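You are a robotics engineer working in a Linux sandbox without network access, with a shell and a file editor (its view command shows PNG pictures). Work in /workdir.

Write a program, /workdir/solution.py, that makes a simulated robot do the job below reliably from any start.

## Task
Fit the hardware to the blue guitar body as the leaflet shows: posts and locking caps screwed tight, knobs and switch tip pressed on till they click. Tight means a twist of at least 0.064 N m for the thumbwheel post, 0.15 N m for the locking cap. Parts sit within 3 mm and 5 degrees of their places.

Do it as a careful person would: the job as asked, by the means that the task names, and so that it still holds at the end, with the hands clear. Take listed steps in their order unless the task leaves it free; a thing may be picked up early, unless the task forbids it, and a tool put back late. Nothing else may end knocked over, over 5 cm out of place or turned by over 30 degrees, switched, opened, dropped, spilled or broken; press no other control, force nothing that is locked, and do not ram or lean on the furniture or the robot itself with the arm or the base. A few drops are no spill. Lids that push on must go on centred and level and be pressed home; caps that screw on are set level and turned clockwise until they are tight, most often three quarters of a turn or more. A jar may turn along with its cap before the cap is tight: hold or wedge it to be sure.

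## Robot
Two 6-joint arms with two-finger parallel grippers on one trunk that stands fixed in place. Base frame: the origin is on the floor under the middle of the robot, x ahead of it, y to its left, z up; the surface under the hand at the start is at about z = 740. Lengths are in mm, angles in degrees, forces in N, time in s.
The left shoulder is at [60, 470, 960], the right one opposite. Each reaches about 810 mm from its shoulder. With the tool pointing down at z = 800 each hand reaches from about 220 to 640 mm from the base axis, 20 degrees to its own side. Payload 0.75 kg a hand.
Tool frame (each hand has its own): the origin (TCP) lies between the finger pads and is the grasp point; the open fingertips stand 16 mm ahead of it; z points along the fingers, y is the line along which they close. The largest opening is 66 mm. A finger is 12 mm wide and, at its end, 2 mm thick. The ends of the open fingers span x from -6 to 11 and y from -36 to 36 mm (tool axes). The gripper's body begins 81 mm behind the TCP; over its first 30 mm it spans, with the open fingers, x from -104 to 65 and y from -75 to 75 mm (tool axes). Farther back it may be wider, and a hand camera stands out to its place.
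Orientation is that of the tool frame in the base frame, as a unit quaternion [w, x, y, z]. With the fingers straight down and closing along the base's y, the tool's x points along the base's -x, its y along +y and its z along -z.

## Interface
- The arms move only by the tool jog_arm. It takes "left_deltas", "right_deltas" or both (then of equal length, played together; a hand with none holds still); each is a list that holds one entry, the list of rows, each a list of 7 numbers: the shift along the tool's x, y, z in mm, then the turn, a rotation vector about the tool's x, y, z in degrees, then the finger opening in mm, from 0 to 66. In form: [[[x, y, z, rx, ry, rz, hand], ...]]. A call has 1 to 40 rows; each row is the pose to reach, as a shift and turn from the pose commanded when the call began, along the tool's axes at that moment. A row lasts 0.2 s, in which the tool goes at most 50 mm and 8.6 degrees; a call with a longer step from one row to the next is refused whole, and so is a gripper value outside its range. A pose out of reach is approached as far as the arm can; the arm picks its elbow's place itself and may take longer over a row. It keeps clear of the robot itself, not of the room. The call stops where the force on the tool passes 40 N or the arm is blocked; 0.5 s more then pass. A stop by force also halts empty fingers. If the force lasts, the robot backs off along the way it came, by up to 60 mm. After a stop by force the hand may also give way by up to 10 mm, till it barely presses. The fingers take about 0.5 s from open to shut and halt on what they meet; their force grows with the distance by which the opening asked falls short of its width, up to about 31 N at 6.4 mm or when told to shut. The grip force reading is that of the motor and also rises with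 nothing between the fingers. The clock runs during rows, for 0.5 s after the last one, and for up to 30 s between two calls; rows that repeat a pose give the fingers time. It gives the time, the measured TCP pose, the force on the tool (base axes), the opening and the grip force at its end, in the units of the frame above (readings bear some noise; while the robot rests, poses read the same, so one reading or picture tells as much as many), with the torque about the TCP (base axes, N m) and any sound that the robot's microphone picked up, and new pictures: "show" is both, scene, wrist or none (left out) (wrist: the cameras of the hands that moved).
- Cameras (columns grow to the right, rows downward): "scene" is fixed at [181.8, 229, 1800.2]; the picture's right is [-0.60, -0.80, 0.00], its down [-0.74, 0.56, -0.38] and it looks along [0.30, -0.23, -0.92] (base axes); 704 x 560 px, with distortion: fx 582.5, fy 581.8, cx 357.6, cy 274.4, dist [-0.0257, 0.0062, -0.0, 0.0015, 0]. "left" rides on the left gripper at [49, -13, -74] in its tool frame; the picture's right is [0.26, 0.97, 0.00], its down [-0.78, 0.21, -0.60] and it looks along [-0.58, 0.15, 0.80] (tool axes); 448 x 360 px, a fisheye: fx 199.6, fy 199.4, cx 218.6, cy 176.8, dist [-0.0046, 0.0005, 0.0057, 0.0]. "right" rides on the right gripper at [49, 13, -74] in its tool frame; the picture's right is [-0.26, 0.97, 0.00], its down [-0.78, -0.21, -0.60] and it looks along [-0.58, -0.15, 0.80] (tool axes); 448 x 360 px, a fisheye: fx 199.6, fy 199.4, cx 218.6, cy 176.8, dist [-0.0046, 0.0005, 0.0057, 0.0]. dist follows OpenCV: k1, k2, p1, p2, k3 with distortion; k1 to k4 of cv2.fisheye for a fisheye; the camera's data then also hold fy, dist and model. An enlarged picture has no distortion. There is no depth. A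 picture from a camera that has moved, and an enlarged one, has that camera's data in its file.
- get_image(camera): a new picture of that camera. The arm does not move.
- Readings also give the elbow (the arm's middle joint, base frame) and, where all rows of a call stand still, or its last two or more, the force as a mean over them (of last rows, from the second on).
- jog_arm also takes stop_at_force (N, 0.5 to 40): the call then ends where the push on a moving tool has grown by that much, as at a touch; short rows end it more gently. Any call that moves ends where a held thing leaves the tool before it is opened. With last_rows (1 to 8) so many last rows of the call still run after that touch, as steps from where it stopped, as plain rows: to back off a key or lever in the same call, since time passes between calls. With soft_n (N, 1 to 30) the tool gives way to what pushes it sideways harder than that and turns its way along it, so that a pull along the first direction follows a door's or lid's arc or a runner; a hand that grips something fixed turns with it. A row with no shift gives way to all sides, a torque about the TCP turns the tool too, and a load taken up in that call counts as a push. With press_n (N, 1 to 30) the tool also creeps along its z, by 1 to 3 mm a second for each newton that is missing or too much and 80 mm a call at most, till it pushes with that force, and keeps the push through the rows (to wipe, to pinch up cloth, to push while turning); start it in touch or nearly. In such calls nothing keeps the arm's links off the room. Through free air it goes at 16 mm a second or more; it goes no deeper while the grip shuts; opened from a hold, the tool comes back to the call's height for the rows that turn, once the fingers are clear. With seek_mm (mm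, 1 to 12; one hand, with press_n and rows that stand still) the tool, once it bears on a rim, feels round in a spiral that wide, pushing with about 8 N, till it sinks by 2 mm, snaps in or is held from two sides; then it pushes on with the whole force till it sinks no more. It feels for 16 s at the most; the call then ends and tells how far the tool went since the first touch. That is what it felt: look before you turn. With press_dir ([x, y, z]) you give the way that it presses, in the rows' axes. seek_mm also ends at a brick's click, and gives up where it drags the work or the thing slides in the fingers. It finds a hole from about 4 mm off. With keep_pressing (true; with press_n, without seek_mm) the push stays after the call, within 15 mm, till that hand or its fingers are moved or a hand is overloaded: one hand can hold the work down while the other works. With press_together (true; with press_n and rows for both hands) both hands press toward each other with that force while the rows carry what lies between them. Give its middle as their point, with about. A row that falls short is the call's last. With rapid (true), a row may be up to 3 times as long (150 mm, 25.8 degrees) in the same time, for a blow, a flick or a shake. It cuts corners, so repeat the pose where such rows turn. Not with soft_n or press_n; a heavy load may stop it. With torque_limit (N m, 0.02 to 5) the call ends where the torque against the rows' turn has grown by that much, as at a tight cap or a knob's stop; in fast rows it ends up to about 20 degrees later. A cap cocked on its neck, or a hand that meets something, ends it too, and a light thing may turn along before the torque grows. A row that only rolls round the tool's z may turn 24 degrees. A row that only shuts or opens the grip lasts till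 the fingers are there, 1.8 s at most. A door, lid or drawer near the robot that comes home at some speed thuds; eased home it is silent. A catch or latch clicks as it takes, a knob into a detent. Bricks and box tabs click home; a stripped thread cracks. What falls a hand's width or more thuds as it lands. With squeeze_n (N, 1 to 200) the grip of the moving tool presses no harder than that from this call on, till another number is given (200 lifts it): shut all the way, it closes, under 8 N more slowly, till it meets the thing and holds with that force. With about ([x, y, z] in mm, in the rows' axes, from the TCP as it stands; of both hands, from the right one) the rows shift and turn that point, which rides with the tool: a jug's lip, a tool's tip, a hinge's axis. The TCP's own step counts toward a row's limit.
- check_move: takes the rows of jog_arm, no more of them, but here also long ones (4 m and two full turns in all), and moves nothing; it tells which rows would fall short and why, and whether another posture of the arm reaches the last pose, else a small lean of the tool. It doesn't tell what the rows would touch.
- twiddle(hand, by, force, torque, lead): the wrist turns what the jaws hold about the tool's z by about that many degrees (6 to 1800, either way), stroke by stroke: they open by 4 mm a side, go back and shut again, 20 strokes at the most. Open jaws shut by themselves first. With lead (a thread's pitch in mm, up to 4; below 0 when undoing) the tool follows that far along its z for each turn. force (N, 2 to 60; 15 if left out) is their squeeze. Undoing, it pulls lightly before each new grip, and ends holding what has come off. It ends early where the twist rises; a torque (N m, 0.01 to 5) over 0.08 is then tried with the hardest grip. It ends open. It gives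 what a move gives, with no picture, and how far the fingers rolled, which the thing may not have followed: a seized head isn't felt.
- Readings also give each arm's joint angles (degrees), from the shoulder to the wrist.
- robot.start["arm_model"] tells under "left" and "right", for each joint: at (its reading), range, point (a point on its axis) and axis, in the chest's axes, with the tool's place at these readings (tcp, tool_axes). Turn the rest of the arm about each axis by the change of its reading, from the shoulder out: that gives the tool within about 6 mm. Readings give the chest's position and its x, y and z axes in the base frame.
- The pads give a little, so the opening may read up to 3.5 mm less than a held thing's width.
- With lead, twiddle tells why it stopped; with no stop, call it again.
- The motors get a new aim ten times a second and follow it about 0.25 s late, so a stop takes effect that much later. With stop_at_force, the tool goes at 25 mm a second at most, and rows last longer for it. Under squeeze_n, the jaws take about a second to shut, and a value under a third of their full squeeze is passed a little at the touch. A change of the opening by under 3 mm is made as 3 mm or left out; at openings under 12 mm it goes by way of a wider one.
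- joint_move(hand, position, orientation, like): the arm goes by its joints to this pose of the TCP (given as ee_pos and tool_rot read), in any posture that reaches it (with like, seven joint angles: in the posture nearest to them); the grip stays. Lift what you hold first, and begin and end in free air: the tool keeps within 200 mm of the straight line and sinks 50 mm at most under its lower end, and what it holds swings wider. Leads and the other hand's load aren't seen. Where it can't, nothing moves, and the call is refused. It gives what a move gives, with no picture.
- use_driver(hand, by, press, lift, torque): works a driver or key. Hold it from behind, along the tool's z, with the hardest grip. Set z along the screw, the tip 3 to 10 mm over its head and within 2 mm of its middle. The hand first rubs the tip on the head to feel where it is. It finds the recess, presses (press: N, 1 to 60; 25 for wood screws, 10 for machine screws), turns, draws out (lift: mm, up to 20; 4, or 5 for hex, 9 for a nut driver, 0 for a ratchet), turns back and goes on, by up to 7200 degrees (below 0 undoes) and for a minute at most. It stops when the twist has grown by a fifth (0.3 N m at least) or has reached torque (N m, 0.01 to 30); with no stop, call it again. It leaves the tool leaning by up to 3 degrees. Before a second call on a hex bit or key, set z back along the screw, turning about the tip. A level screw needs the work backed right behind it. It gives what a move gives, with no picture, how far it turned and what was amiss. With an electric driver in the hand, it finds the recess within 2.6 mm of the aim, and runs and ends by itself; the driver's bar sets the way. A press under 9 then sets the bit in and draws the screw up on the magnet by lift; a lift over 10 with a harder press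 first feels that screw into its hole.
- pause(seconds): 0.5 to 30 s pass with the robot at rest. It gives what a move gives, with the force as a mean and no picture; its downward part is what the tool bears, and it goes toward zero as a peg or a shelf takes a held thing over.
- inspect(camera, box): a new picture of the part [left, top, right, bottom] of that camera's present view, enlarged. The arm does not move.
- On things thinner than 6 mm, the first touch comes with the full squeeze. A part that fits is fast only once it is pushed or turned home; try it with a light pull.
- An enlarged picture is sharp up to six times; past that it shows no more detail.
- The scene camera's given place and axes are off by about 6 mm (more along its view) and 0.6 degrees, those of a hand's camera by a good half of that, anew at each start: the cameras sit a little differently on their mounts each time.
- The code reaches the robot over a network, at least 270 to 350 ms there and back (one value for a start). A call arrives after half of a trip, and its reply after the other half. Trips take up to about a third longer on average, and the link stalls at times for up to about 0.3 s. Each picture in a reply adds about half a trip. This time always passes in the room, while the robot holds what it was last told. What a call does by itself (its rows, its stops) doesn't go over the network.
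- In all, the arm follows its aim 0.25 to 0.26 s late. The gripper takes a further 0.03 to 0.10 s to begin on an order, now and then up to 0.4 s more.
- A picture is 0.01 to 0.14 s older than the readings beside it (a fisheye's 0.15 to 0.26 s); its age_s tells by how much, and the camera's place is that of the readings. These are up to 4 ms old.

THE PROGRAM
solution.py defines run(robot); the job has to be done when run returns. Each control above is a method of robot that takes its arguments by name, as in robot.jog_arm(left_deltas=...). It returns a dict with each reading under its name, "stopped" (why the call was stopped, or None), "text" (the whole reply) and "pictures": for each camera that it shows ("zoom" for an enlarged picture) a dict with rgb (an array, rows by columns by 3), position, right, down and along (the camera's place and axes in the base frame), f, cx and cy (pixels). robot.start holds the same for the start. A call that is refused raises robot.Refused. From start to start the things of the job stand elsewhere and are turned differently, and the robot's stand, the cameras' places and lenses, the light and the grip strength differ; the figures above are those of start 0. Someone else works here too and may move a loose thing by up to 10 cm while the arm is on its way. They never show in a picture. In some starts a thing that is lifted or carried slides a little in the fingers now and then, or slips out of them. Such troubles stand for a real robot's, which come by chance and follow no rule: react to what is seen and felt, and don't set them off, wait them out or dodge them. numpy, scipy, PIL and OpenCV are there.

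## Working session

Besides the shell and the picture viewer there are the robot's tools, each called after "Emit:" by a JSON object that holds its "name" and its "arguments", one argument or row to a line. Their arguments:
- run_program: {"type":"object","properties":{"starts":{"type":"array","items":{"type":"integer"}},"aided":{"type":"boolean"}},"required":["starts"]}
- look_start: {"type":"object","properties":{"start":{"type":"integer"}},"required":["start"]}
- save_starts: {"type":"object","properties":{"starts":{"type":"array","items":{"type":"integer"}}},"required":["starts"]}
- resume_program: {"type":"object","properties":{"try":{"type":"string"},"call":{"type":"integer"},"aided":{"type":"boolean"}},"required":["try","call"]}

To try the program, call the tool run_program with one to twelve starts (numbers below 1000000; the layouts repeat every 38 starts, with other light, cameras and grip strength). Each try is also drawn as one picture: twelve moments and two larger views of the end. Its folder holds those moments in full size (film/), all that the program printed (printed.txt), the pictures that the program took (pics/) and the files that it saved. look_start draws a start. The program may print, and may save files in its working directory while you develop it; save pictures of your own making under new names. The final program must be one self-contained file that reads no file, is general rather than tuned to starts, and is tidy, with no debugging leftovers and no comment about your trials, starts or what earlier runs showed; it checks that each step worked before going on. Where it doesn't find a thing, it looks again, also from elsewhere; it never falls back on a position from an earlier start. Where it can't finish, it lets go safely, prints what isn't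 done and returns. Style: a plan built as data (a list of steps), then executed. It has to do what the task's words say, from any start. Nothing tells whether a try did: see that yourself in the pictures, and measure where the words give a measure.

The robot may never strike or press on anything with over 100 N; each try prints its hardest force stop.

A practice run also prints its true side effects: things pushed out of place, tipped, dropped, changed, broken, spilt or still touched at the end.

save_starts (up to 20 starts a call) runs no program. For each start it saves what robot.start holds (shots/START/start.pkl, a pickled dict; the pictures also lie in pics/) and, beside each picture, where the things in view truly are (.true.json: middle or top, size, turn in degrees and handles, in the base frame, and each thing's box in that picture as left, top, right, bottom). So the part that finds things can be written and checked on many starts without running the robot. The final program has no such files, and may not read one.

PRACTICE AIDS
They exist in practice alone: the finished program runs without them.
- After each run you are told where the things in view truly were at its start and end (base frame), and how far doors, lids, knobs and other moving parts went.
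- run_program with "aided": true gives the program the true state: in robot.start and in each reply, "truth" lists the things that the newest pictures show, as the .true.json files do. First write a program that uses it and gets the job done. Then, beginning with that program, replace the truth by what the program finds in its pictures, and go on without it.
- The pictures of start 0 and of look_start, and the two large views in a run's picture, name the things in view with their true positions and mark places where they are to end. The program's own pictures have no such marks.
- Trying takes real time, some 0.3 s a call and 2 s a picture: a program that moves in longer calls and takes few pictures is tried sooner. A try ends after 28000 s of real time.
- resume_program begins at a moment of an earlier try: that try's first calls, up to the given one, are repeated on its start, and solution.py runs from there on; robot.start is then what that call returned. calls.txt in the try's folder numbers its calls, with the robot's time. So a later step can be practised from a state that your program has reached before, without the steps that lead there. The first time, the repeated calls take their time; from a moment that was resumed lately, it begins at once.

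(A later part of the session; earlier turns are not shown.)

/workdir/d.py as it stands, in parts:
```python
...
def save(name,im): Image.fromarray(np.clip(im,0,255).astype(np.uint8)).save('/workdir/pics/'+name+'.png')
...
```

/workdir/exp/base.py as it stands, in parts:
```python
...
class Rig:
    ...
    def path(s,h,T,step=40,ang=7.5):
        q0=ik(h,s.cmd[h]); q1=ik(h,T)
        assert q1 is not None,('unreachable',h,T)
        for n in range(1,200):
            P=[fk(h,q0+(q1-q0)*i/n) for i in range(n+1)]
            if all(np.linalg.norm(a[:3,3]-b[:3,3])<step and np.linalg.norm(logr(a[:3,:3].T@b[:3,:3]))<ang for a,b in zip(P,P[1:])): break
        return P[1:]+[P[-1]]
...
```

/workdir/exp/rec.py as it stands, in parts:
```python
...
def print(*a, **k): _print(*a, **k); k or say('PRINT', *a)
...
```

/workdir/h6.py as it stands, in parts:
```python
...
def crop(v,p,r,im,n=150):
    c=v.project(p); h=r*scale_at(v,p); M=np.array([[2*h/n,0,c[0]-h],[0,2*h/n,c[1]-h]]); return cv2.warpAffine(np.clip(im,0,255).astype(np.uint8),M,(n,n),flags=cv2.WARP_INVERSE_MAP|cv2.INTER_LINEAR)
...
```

View /workdir/chk/end0.png

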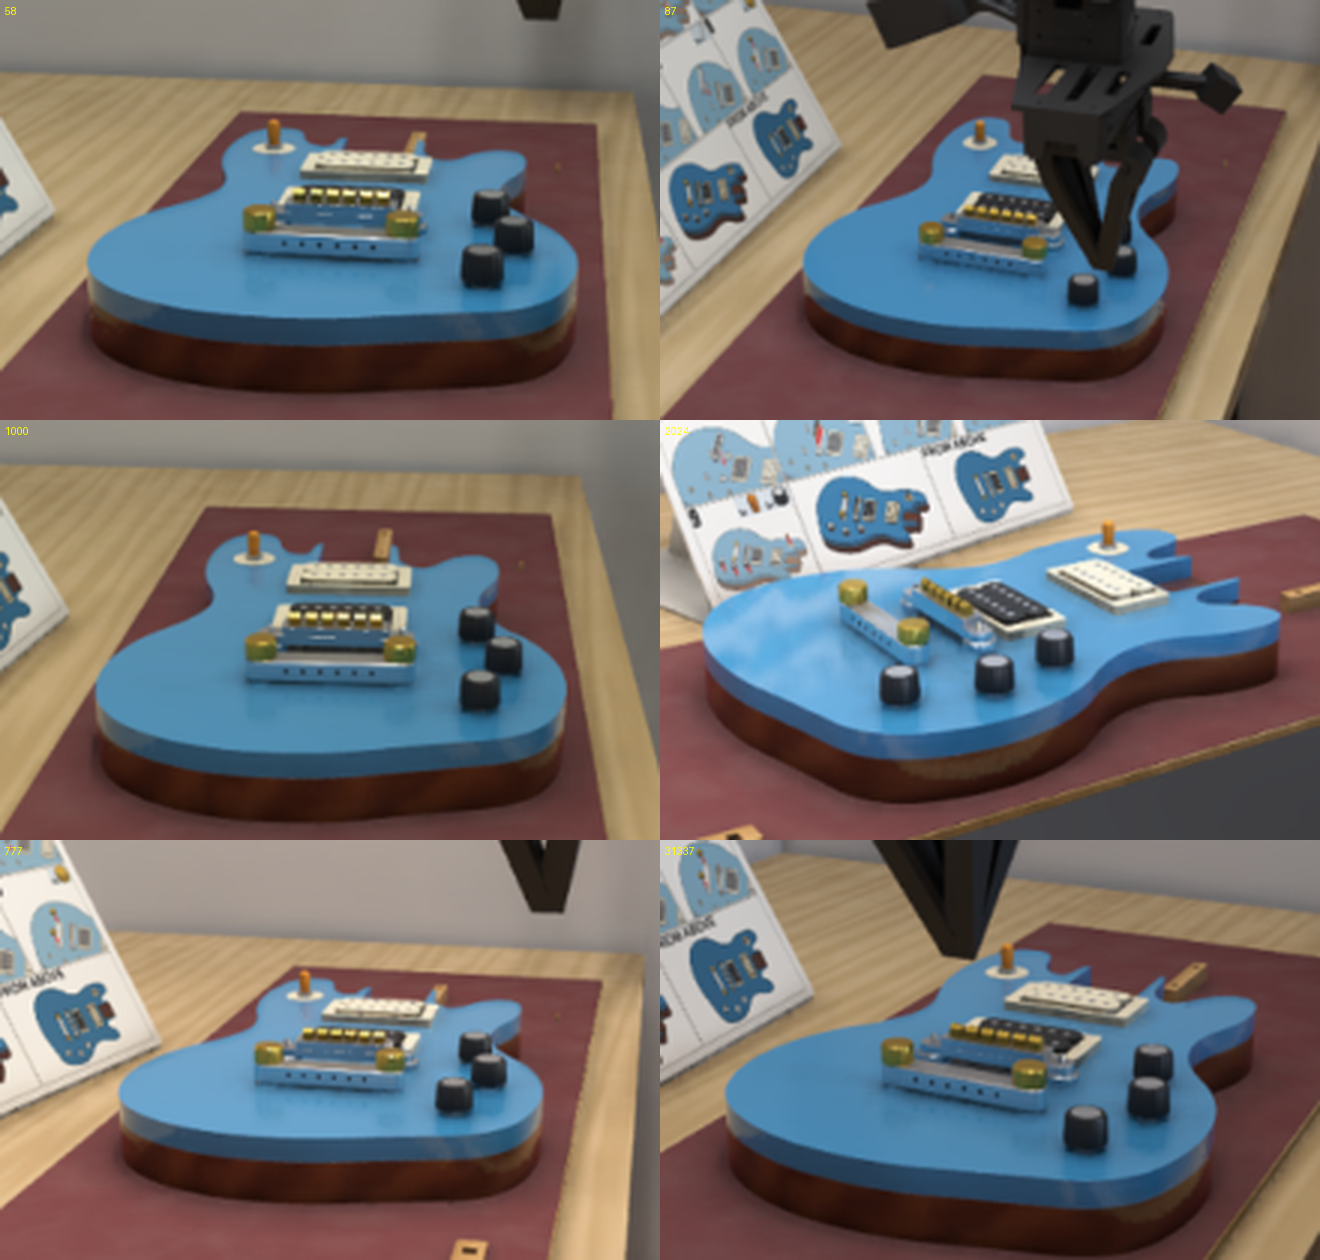

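View /workdir/chk/end1.png

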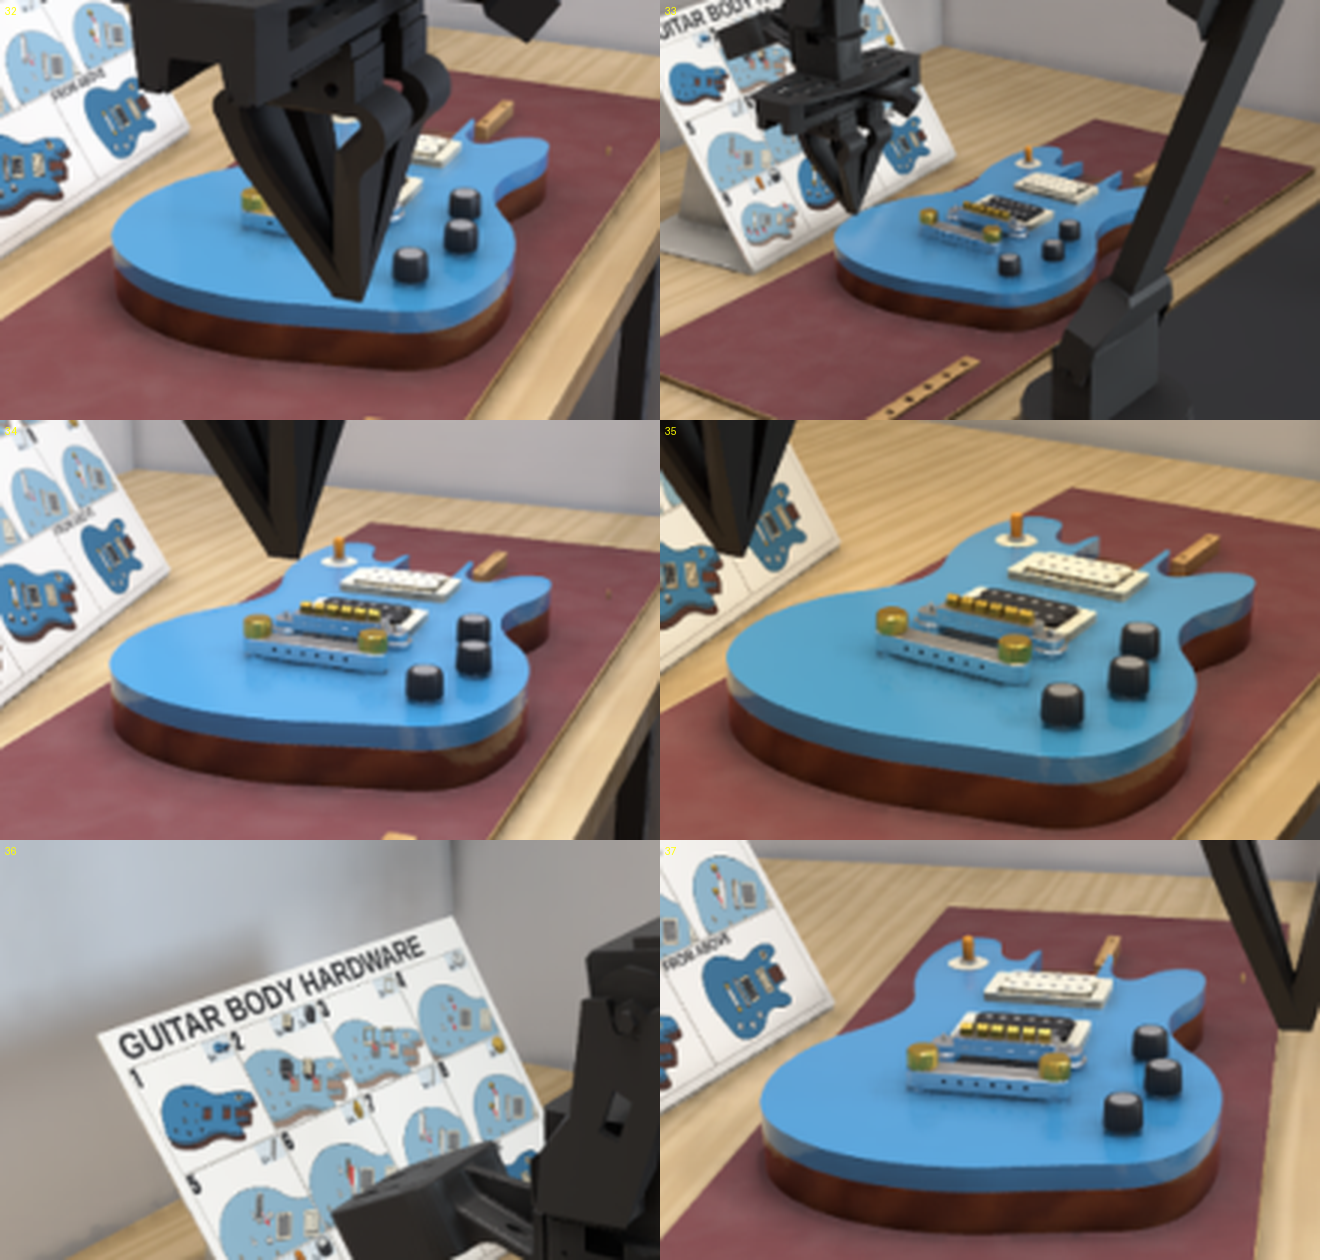

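```bash
cd /workdir; python3 - <<'E'
from PIL import Image, ImageDraw
import glob, os
for s in [32,33,36,37]:
    fs=sorted(glob.glob(f'runs/019_start{s}/pics/*.png'),key=lambda f:int(os.path.basename(f).split('_')[0]))[-24:]
    W=Image.new('RGB',(6*260,4*220))
    for i,f in enumerate(fs):
        im=Image.open(f).convert('RGB'); im.thumbnail((258,218))
        ImageDraw.Draw(im).text((3,3),os.path.basename(f),fill=(255,255,0))
        W.paste(im,((i%6)*260,(i//6)*220))
    W.save(f'chk/late{s}.png')
E
```

```text
(no output)
```

View /workdir/chk/late32.png

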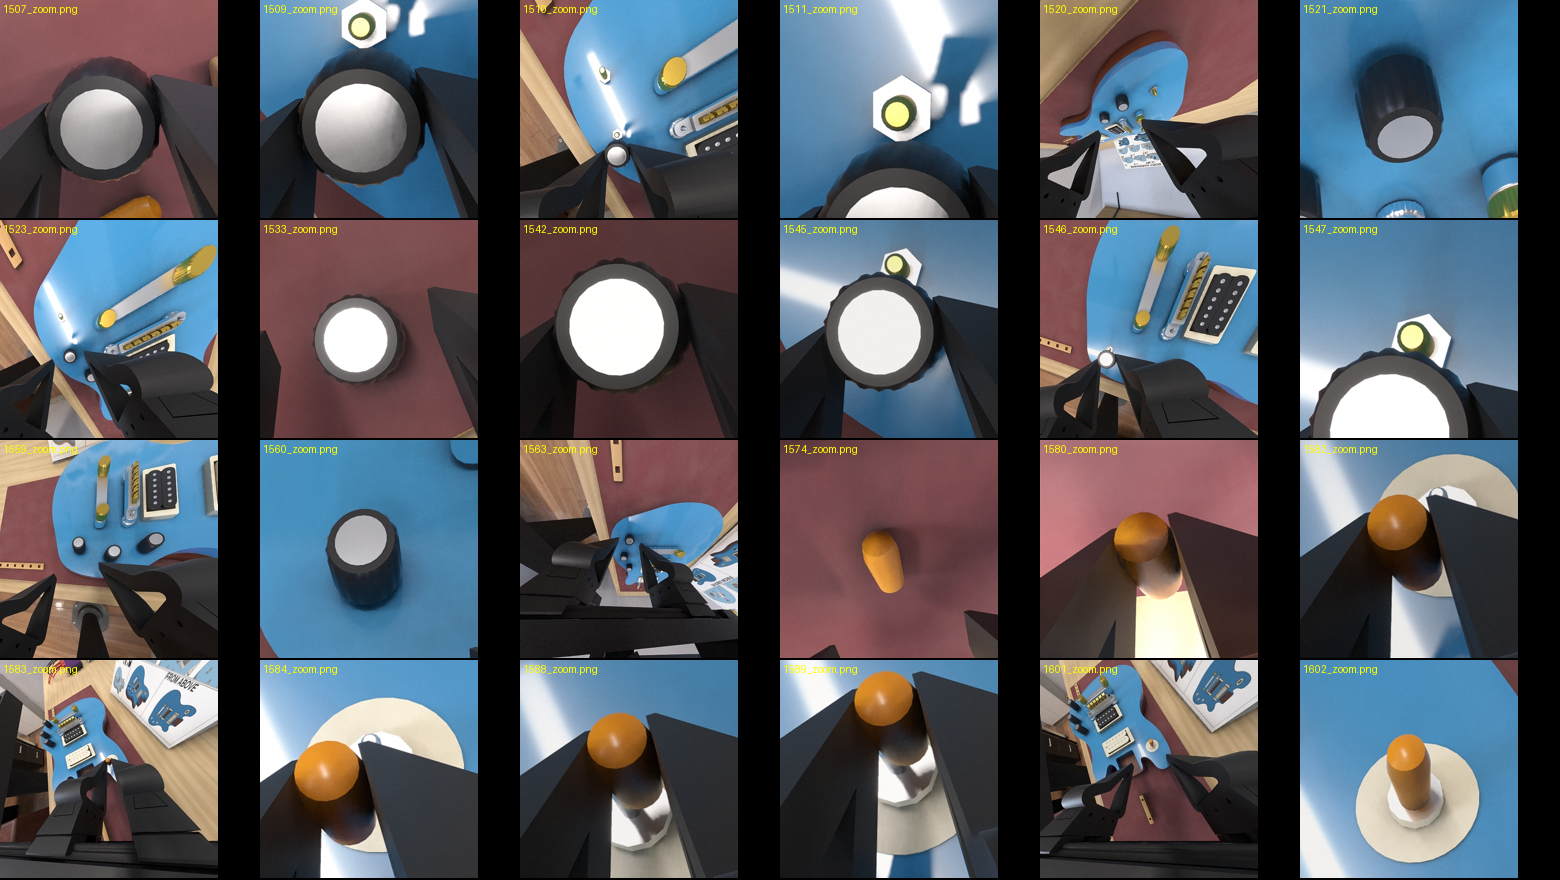

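View /workdir/chk/late36.png

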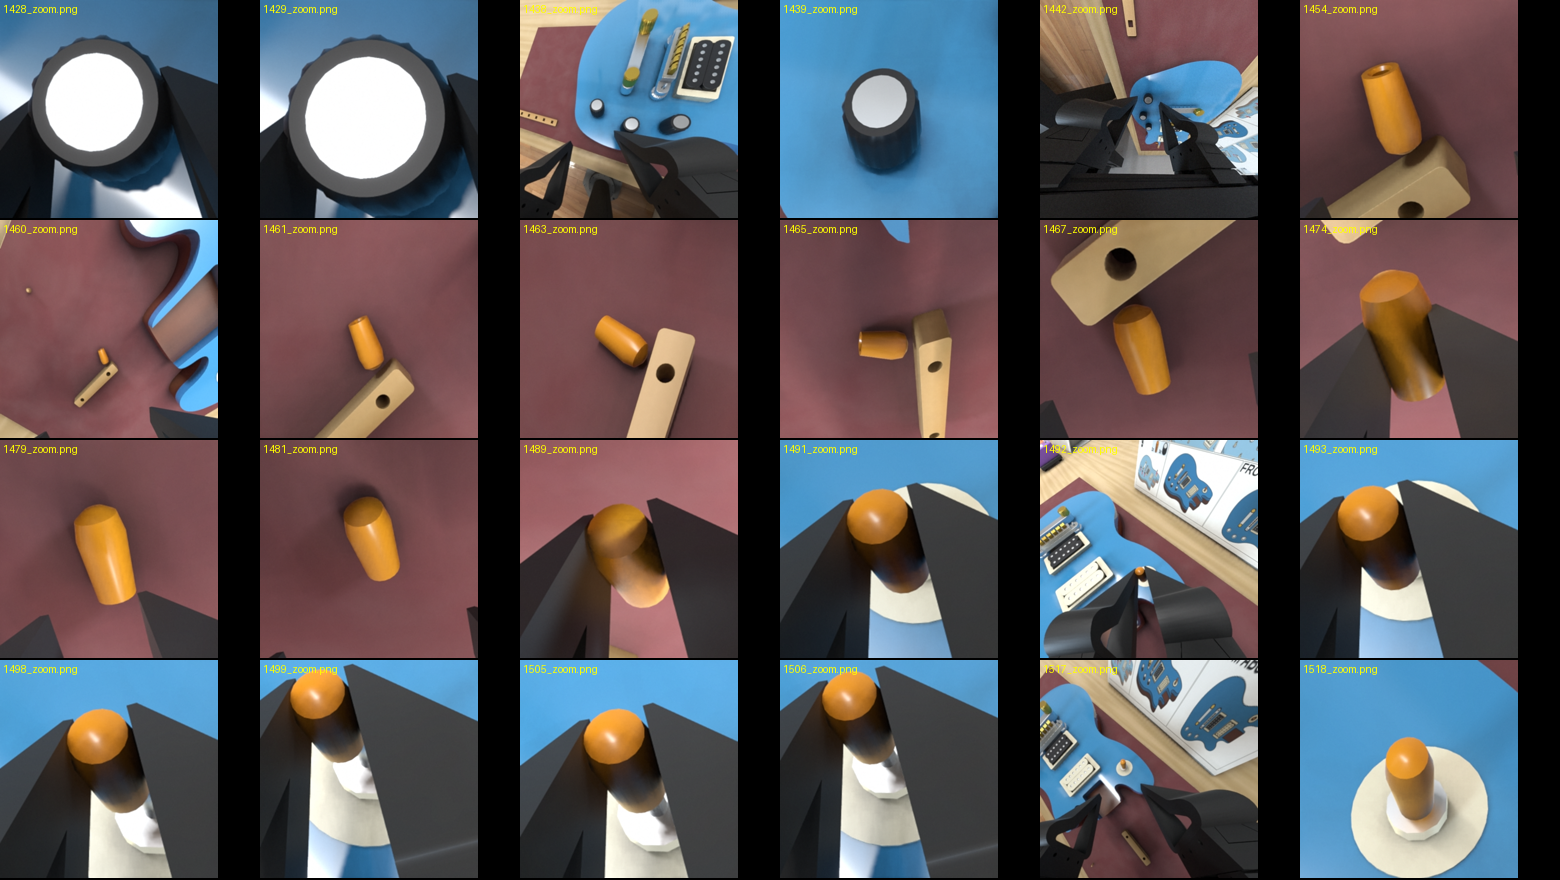

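```bash
cd /workdir; for s in 58 87 1000 2024 777 31337 32 33 34 35 36 37; do echo "== $s"; cat runs/019_start$s/printed.txt; done; grep -n "def " solution.py | grep -i -E "stand|upright|lying|fallen|right_"
python3 - <<'E'
from PIL import Image, ImageDraw
import glob, os, numpy as np, cv2
S=[58,87,1000,2024,777,31337,32,33,34,35,36,37]
W=Image.new('RGB',(4*400,3*400))
for i,s in enumerate(S):
    fs=sorted(glob.glob(f'runs/019_start{s}/pics/*.png'),key=lambda f:int(os.path.basename(f).split('_')[0]))[-45:]
    best=None
    for f in fs:
        a=np.asarray(Image.open(f).convert('RGB'))
        h=cv2.cvtColor(a,cv2.COLOR_RGB2HSV)
        g=((h[...,0]>17)&(h[...,0]<34)&(h[...,1]>110)&(h[...,2]>90)).astype(np.uint8)
        b=((h[...,0]>95)&(h[...,0]<115)&(h[...,1]>70)).mean()
        n,l,st,c=cv2.connectedComponentsWithStats(g)
        ok=[k for k in range(1,n) if 25<st[k,4]<1500]
        if b>0.2 and len(ok)>=6:
            sc=sum(min(st[k,4],400) for k in ok)
            if best is None or sc>best[0]: best=(sc,f,np.median(c[ok],axis=0))
    if best:
        im=Image.open(best[1]).convert('RGB'); x,y=best[2]
        t=im.crop((int(x-130),int(y-130),int(x+130),int(y+130))).resize((400,400),Image.LANCZOS)
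        ImageDraw.Draw(t).text((3,3),f'{s} {os.path.basename(best[1])}',fill=(255,0,0))
        W.paste(t,((i%4)*400,(i//4)*400))
W.save('chk/saddles.png')
E
```

```text
== 58
saddle at (5.25, 44): it does not go in; setting it aside
tailpiece at (0, 92): the fingers did not get hold of it; looking again
tailpiece at (0, 92): the fingers did not get hold of it; looking again
tailpiece at (0, 92): the fingers did not get hold of it; looking again
tailpiece at (0, 92): the fingers did not get hold of it; looking again
tailpiece at (0, 92): the fingers did not get hold of it; looking again
tailpiece at (0, 92): it slipped out of the fingers; looking again
== 87
black pickup at (0, 0): it is not where it was; looking again
bridge at (0, 44): it cannot be put on as it is held; setting it aside
== 1000
thumbwheel post at (-43, 44): it is not where it was; looking again
bridge at (0, 44): it is not where it was; looking again
locking cap at (43, 92): it is not on its place; looking again
knob at (-92, 128): it cannot be put on as it is held; setting it aside
== 2024
black pickup at (0, 0): it slipped out of the fingers; looking again
cream pickup at (0, -88): the fingers did not get hold of it; looking again
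cream pickup at (0, -88): the fingers did not get hold of it; looking again
tailpiece at (0, 92): it is not on its place; looking again
== 777
pickup ring at (0, 0): it cannot be put on as it is held; setting it aside
thumbwheel post at (43, 44): the fingers did not get hold of it; looking again
thumbwheel post at (43, 44): it is not where it was; looking again
== 31337
switch tip at (78, -144): it cannot be put on as it is held; setting it aside
== 32
pickup ring at (0, -88): it slipped out of the fingers; looking again
pickup ring at (0, -88): it slipped out of the fingers; looking again
thumbwheel post at (43, 44): it cannot be put on as it is held; setting it aside
saddle at (26.25, 44): the fingers did not get hold of it; looking again
saddle at (5.25, 44): the fingers did not get hold of it; looking again
locking cap at (43, 92): it slipped out of the fingers; looking again
== 33
pickup ring at (0, -88): it slipped out of the fingers; looking again
pickup ring at (0, -88): it cannot be put on as it is held; setting it aside
pickup ring at (0, -88): there is no place to set it down; looking again
tailpiece at (0, 92): it is not where it was; looking again
locking cap at (-43, 92): the fingers did not get hold of it; looking again
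knob at (-92, 128): it is not where it was; looking again
switch tip at (78, -144): it is not where it was; looking again
== 34
cream pickup at (0, -88): it is not where it was; looking again
thumbwheel post at (-43, 44): it is not where it was; looking again
saddle at (26.25, 44): it does not go in; setting it aside
saddle at (-26.25, 44): it does not go in; setting it aside
saddle at (-26.25, 44): it cannot be put on as it is held; setting it aside
tailpiece at (0, 92): it cannot be put on as it is held; setting it aside
== 35
thumbwheel post at (-43, 44): it does not go in; setting it aside
bridge at (0, 44): it cannot be put on as it is held; setting it aside
== 36
thumbwheel post at (43, 44): it is not where it was; looking again
bridge at (0, 44): it cannot be put on as it is held; setting it aside
tailpiece at (0, 92): the fingers did not get hold of it; looking again
tailpiece at (0, 92): the fingers did not get hold of it; looking again
locking cap at (43, 92): no grasp takes it to its place; looking again
locking cap at (-43, 92): the fingers did not get hold of it; looking again
switch tip at (78, -144): the fingers did not get hold of it; looking again
== 37
locking cap at (-43, 92): the fingers keep coming off it; looking again
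```

View /workdir/chk/saddles.png

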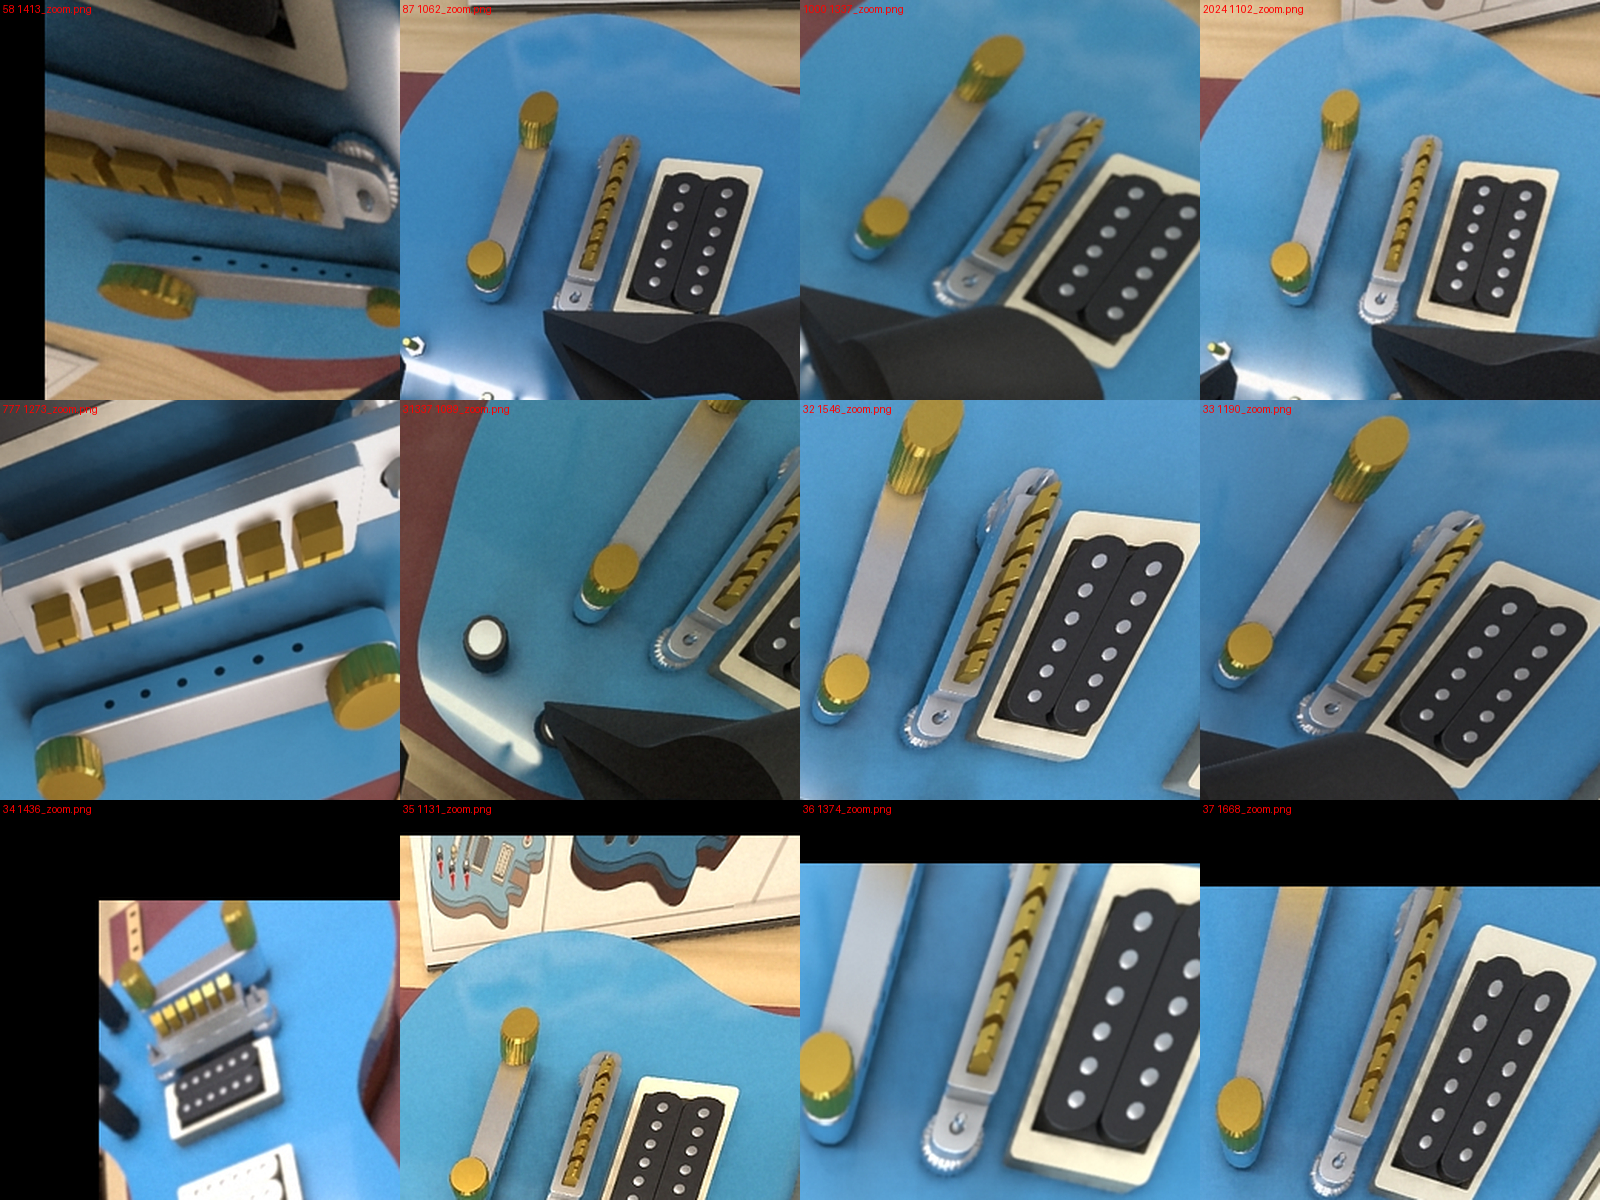

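```bash
cd /workdir; python3 - <<'E'
from PIL import Image, ImageDraw
import glob, os
def key(f): return int(os.path.basename(f).split('_')[0])
W=Image.new('RGB',(1500,750))
a=Image.open('runs/019_start36/pics/1517_zoom.png').convert('RGB'); print(a.size)
a=Image.open('runs/019_start36/pics/1438_zoom.png').convert('RGB'); print(a.size)
w,h=a.size
W.paste(a.crop((int(w*.4),0,int(w*.95),int(h*.55))).resize((750,750),Image.LANCZOS),(0,0))
fs=sorted(glob.glob('runs/019_start37/pics/*.png'),key=key)
print([os.path.basename(f) for f in fs[-30:]])
b=Image.open(sorted(glob.glob('runs/019_start37/film/*.png'))[-1]).convert('RGB')
import numpy as np, cv2
best=None
for f in fs[-45:]:
    x=np.asarray(Image.open(f).convert('RGB')); hh=cv2.cvtColor(x,cv2.COLOR_RGB2HSV)
    g=((hh[...,0]>17)&(hh[...,0]<34)&(hh[...,1]>110)&(hh[...,2]>90)).astype(np.uint8)
    bl=((hh[...,0]>95)&(hh[...,0]<115)&(hh[...,1]>70)).mean()
    n,l,st,c=cv2.connectedComponentsWithStats(g)
    ok=[k for k in range(1,n) if 12<st[k,4]<1500]
    if bl>0.08 and len(ok)>=5: print(os.path.basename(f),len(ok),np.median(c[ok],axis=0).round(),x.shape)
W.save('chk/s36.png')
E
ls runs/019_start36/pics | sort -n | awk -F_ '$1>1330' | grep png | tr '\n' ' '; grep -n -i -E "lying|toppl|fallen|on its side" solution.py | head -30
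```

```text
(448, 448)
(448, 448)
['1638_zoom.png', '1639_zoom.png', '1648_zoom.png', '1649_zoom.png', '1651_zoom.png', '1658_zoom.png', '1665_zoom.png', '1667_zoom.png', '1668_zoom.png', '1669_zoom.png', '1683_zoom.png', '1684_zoom.png', '1687_zoom.png', '1698_zoom.png', '1707_zoom.png', '1709_zoom.png', '1710_zoom.png', '1711_zoom.png', '1719_zoom.png', '1720_zoom.png', '1723_zoom.png', '1732_zoom.png', '1738_zoom.png', '1740_zoom.png', '1741_zoom.png', '1742_zoom.png', '1747_zoom.png', '1748_zoom.png', '1757_zoom.png', '1758_zoom.png']
1523_zoom.png 5 [266. 257.] (448, 448, 3)
1535_zoom.png 6 [276. 261.] (448, 448, 3)
1548_zoom.png 5 [269. 260.] (448, 448, 3)
1557_zoom.png 8 [114. 259.] (448, 448, 3)
1572_zoom.png 6 [277. 259.] (448, 448, 3)
1582_zoom.png 9 [166. 151.] (448, 448, 3)
1598_zoom.png 5 [265. 252.] (448, 448, 3)
1618_zoom.png 6 [294. 279.] (448, 448, 3)
1648_zoom.png 5 [245. 159.] (448, 448, 3)
1668_zoom.png 6 [256.  74.] (448, 448, 3)
1683_zoom.png 5 [ 97. 154.] (448, 448, 3)
1687_zoom.png 8 [320. 226.] (448, 448, 3)
1710_zoom.png 5 [356. 273.] (448, 448, 3)
1719_zoom.png 8 [343. 230.] (448, 448, 3)
1741_zoom.png 5 [ 83. 136.] (448, 448, 3)
1757_zoom.png 8 [59. 57.] (448, 448, 3)
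1335_zoom.png 1341_zoom.png 1343_zoom.png 1344_zoom.png 1345_zoom.png 1352_zoom.png 1353_zoom.png 1355_zoom.png 1364_zoom.png 1370_zoom.png 1373_zoom.png 1374_zoom.png 1375_zoom.png 1385_zoom.png 1386_zoom.png 1389_zoom.png 1401_zoom.png 1409_zoom.png 1411_zoom.png 1412_zoom.png 1413_zoom.png 1420_zoom.png 1421_zoom.png 1428_zoom.png 1429_zoom.png 1438_zoom.png 1439_zoom.png 1442_zoom.png 1454_zoom.png 1460_zoom.png 1461_zoom.png 1463_zoom.png 1465_zoom.png 1467_zoom.png 1474_zoom.png 1479_zoom.png 1481_zoom.png 1489_zoom.png 1491_zoom.png 1492_zoom.png 1493_zoom.png 1498_zoom.png 1499_zoom.png 1505_zoom.png 1506_zoom.png 1517_zoom.png 1518_zoom.png 1426:    """Whether a round part lies on its side."""
```

View /workdir/chk/s36.png

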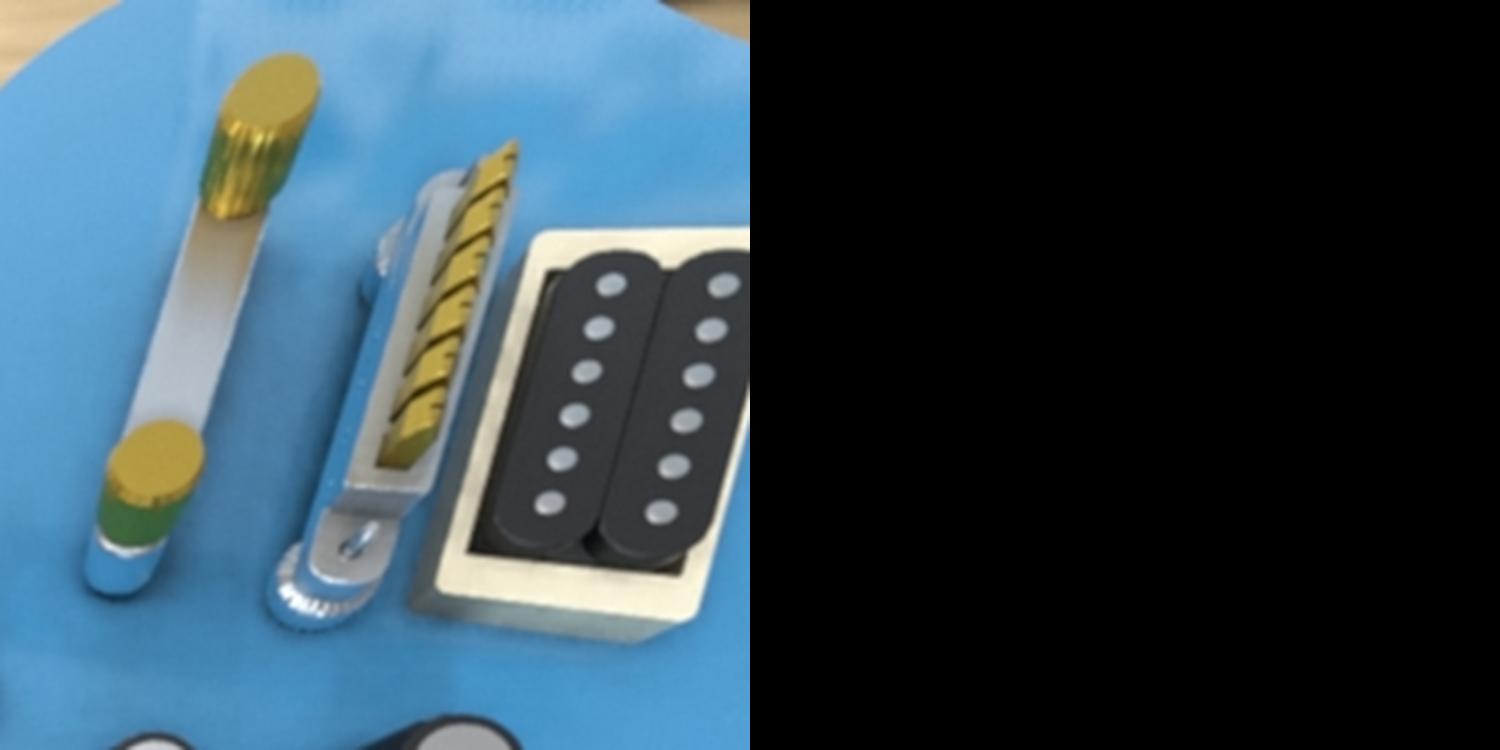

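```bash
cd /workdir; python3 - <<'E'
from PIL import Image, ImageDraw
import glob, os
def key(f): return int(os.path.basename(f).split('_')[0])
W=Image.new('RGB',(1500,1250))
b=Image.open('runs/019_start37/pics/1719_zoom.png').convert('RGB')
W.paste(b.crop((220,100,448,328)).resize((750,750),Image.LANCZOS),(0,0))
b=Image.open('runs/019_start37/pics/1757_zoom.png').convert('RGB')
W.paste(b.crop((0,0,260,260)).resize((750,750),Image.LANCZOS),(750,0))
for i,n in enumerate([1454,1460,1461]):
    W.paste(Image.open(f'runs/019_start36/pics/{n}_zoom.png').convert('RGB').resize((500,500)),(500*i,750))
W.save('chk/s37.png')
# the switch tip's first close-up in every try, and its state at the start
S=[58,87,1000,2024,777,31337,32,33,34,35,36,37]
import numpy as np, cv2
rows=[]
for s in S:
    fs=sorted(glob.glob(f'runs/019_start{s}/pics/*.png'),key=key)[-40:]
    out=[]
    for f in fs:
        x=np.asarray(Image.open(f).convert('RGB')); hh=cv2.cvtColor(x,cv2.COLOR_RGB2HSV)
        o=((hh[...,0]>9)&(hh[...,0]<21)&(hh[...,1]>170)&(hh[...,2]>110)).mean()
        mat=(((hh[...,0]>165)|(hh[...,0]<6))&(hh[...,1]>40)).mean()
        if o>0.008 and mat>0.6: out.append(f)
    rows.append((s,out))
W=Image.new('RGB',(10*150,12*150))
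for r,(s,out) in enumerate(rows):
    for c,f in enumerate(out[:10]):
        t=Image.open(f).convert('RGB').resize((148,148)); ImageDraw.Draw(t).text((2,2),f'{s} {key(f)}',fill=(255,255,0)); W.paste(t,(c*150,r*150))
W.save('chk/tips.png')
E
sed -n 1420,1432p solution.py; sed -n '1443,1468p' runs/019_start36/calls.txt
```

```text
        costs += [*np.where(shares > 0.3, 2 * (1 - shares) + toll, np.inf)]
    good = np.isfinite(costs)
    return Grasps(np.array(tools)[good], np.array(widths)[good], np.array(costs)[good])


def lies_round(kind, place):
    """Whether a round part lies on its side."""
    return kind.round and abs(place[2, 2]) < np.cos(np.radians(35))


def alike(kind, place):
    """The poses in which a part lies just as it does in this one."""
    if lies_round(kind, place):
1443 3196.6 s inspect
1444 3197.1 s inspect
1445 3202.6 s jog_arm
```

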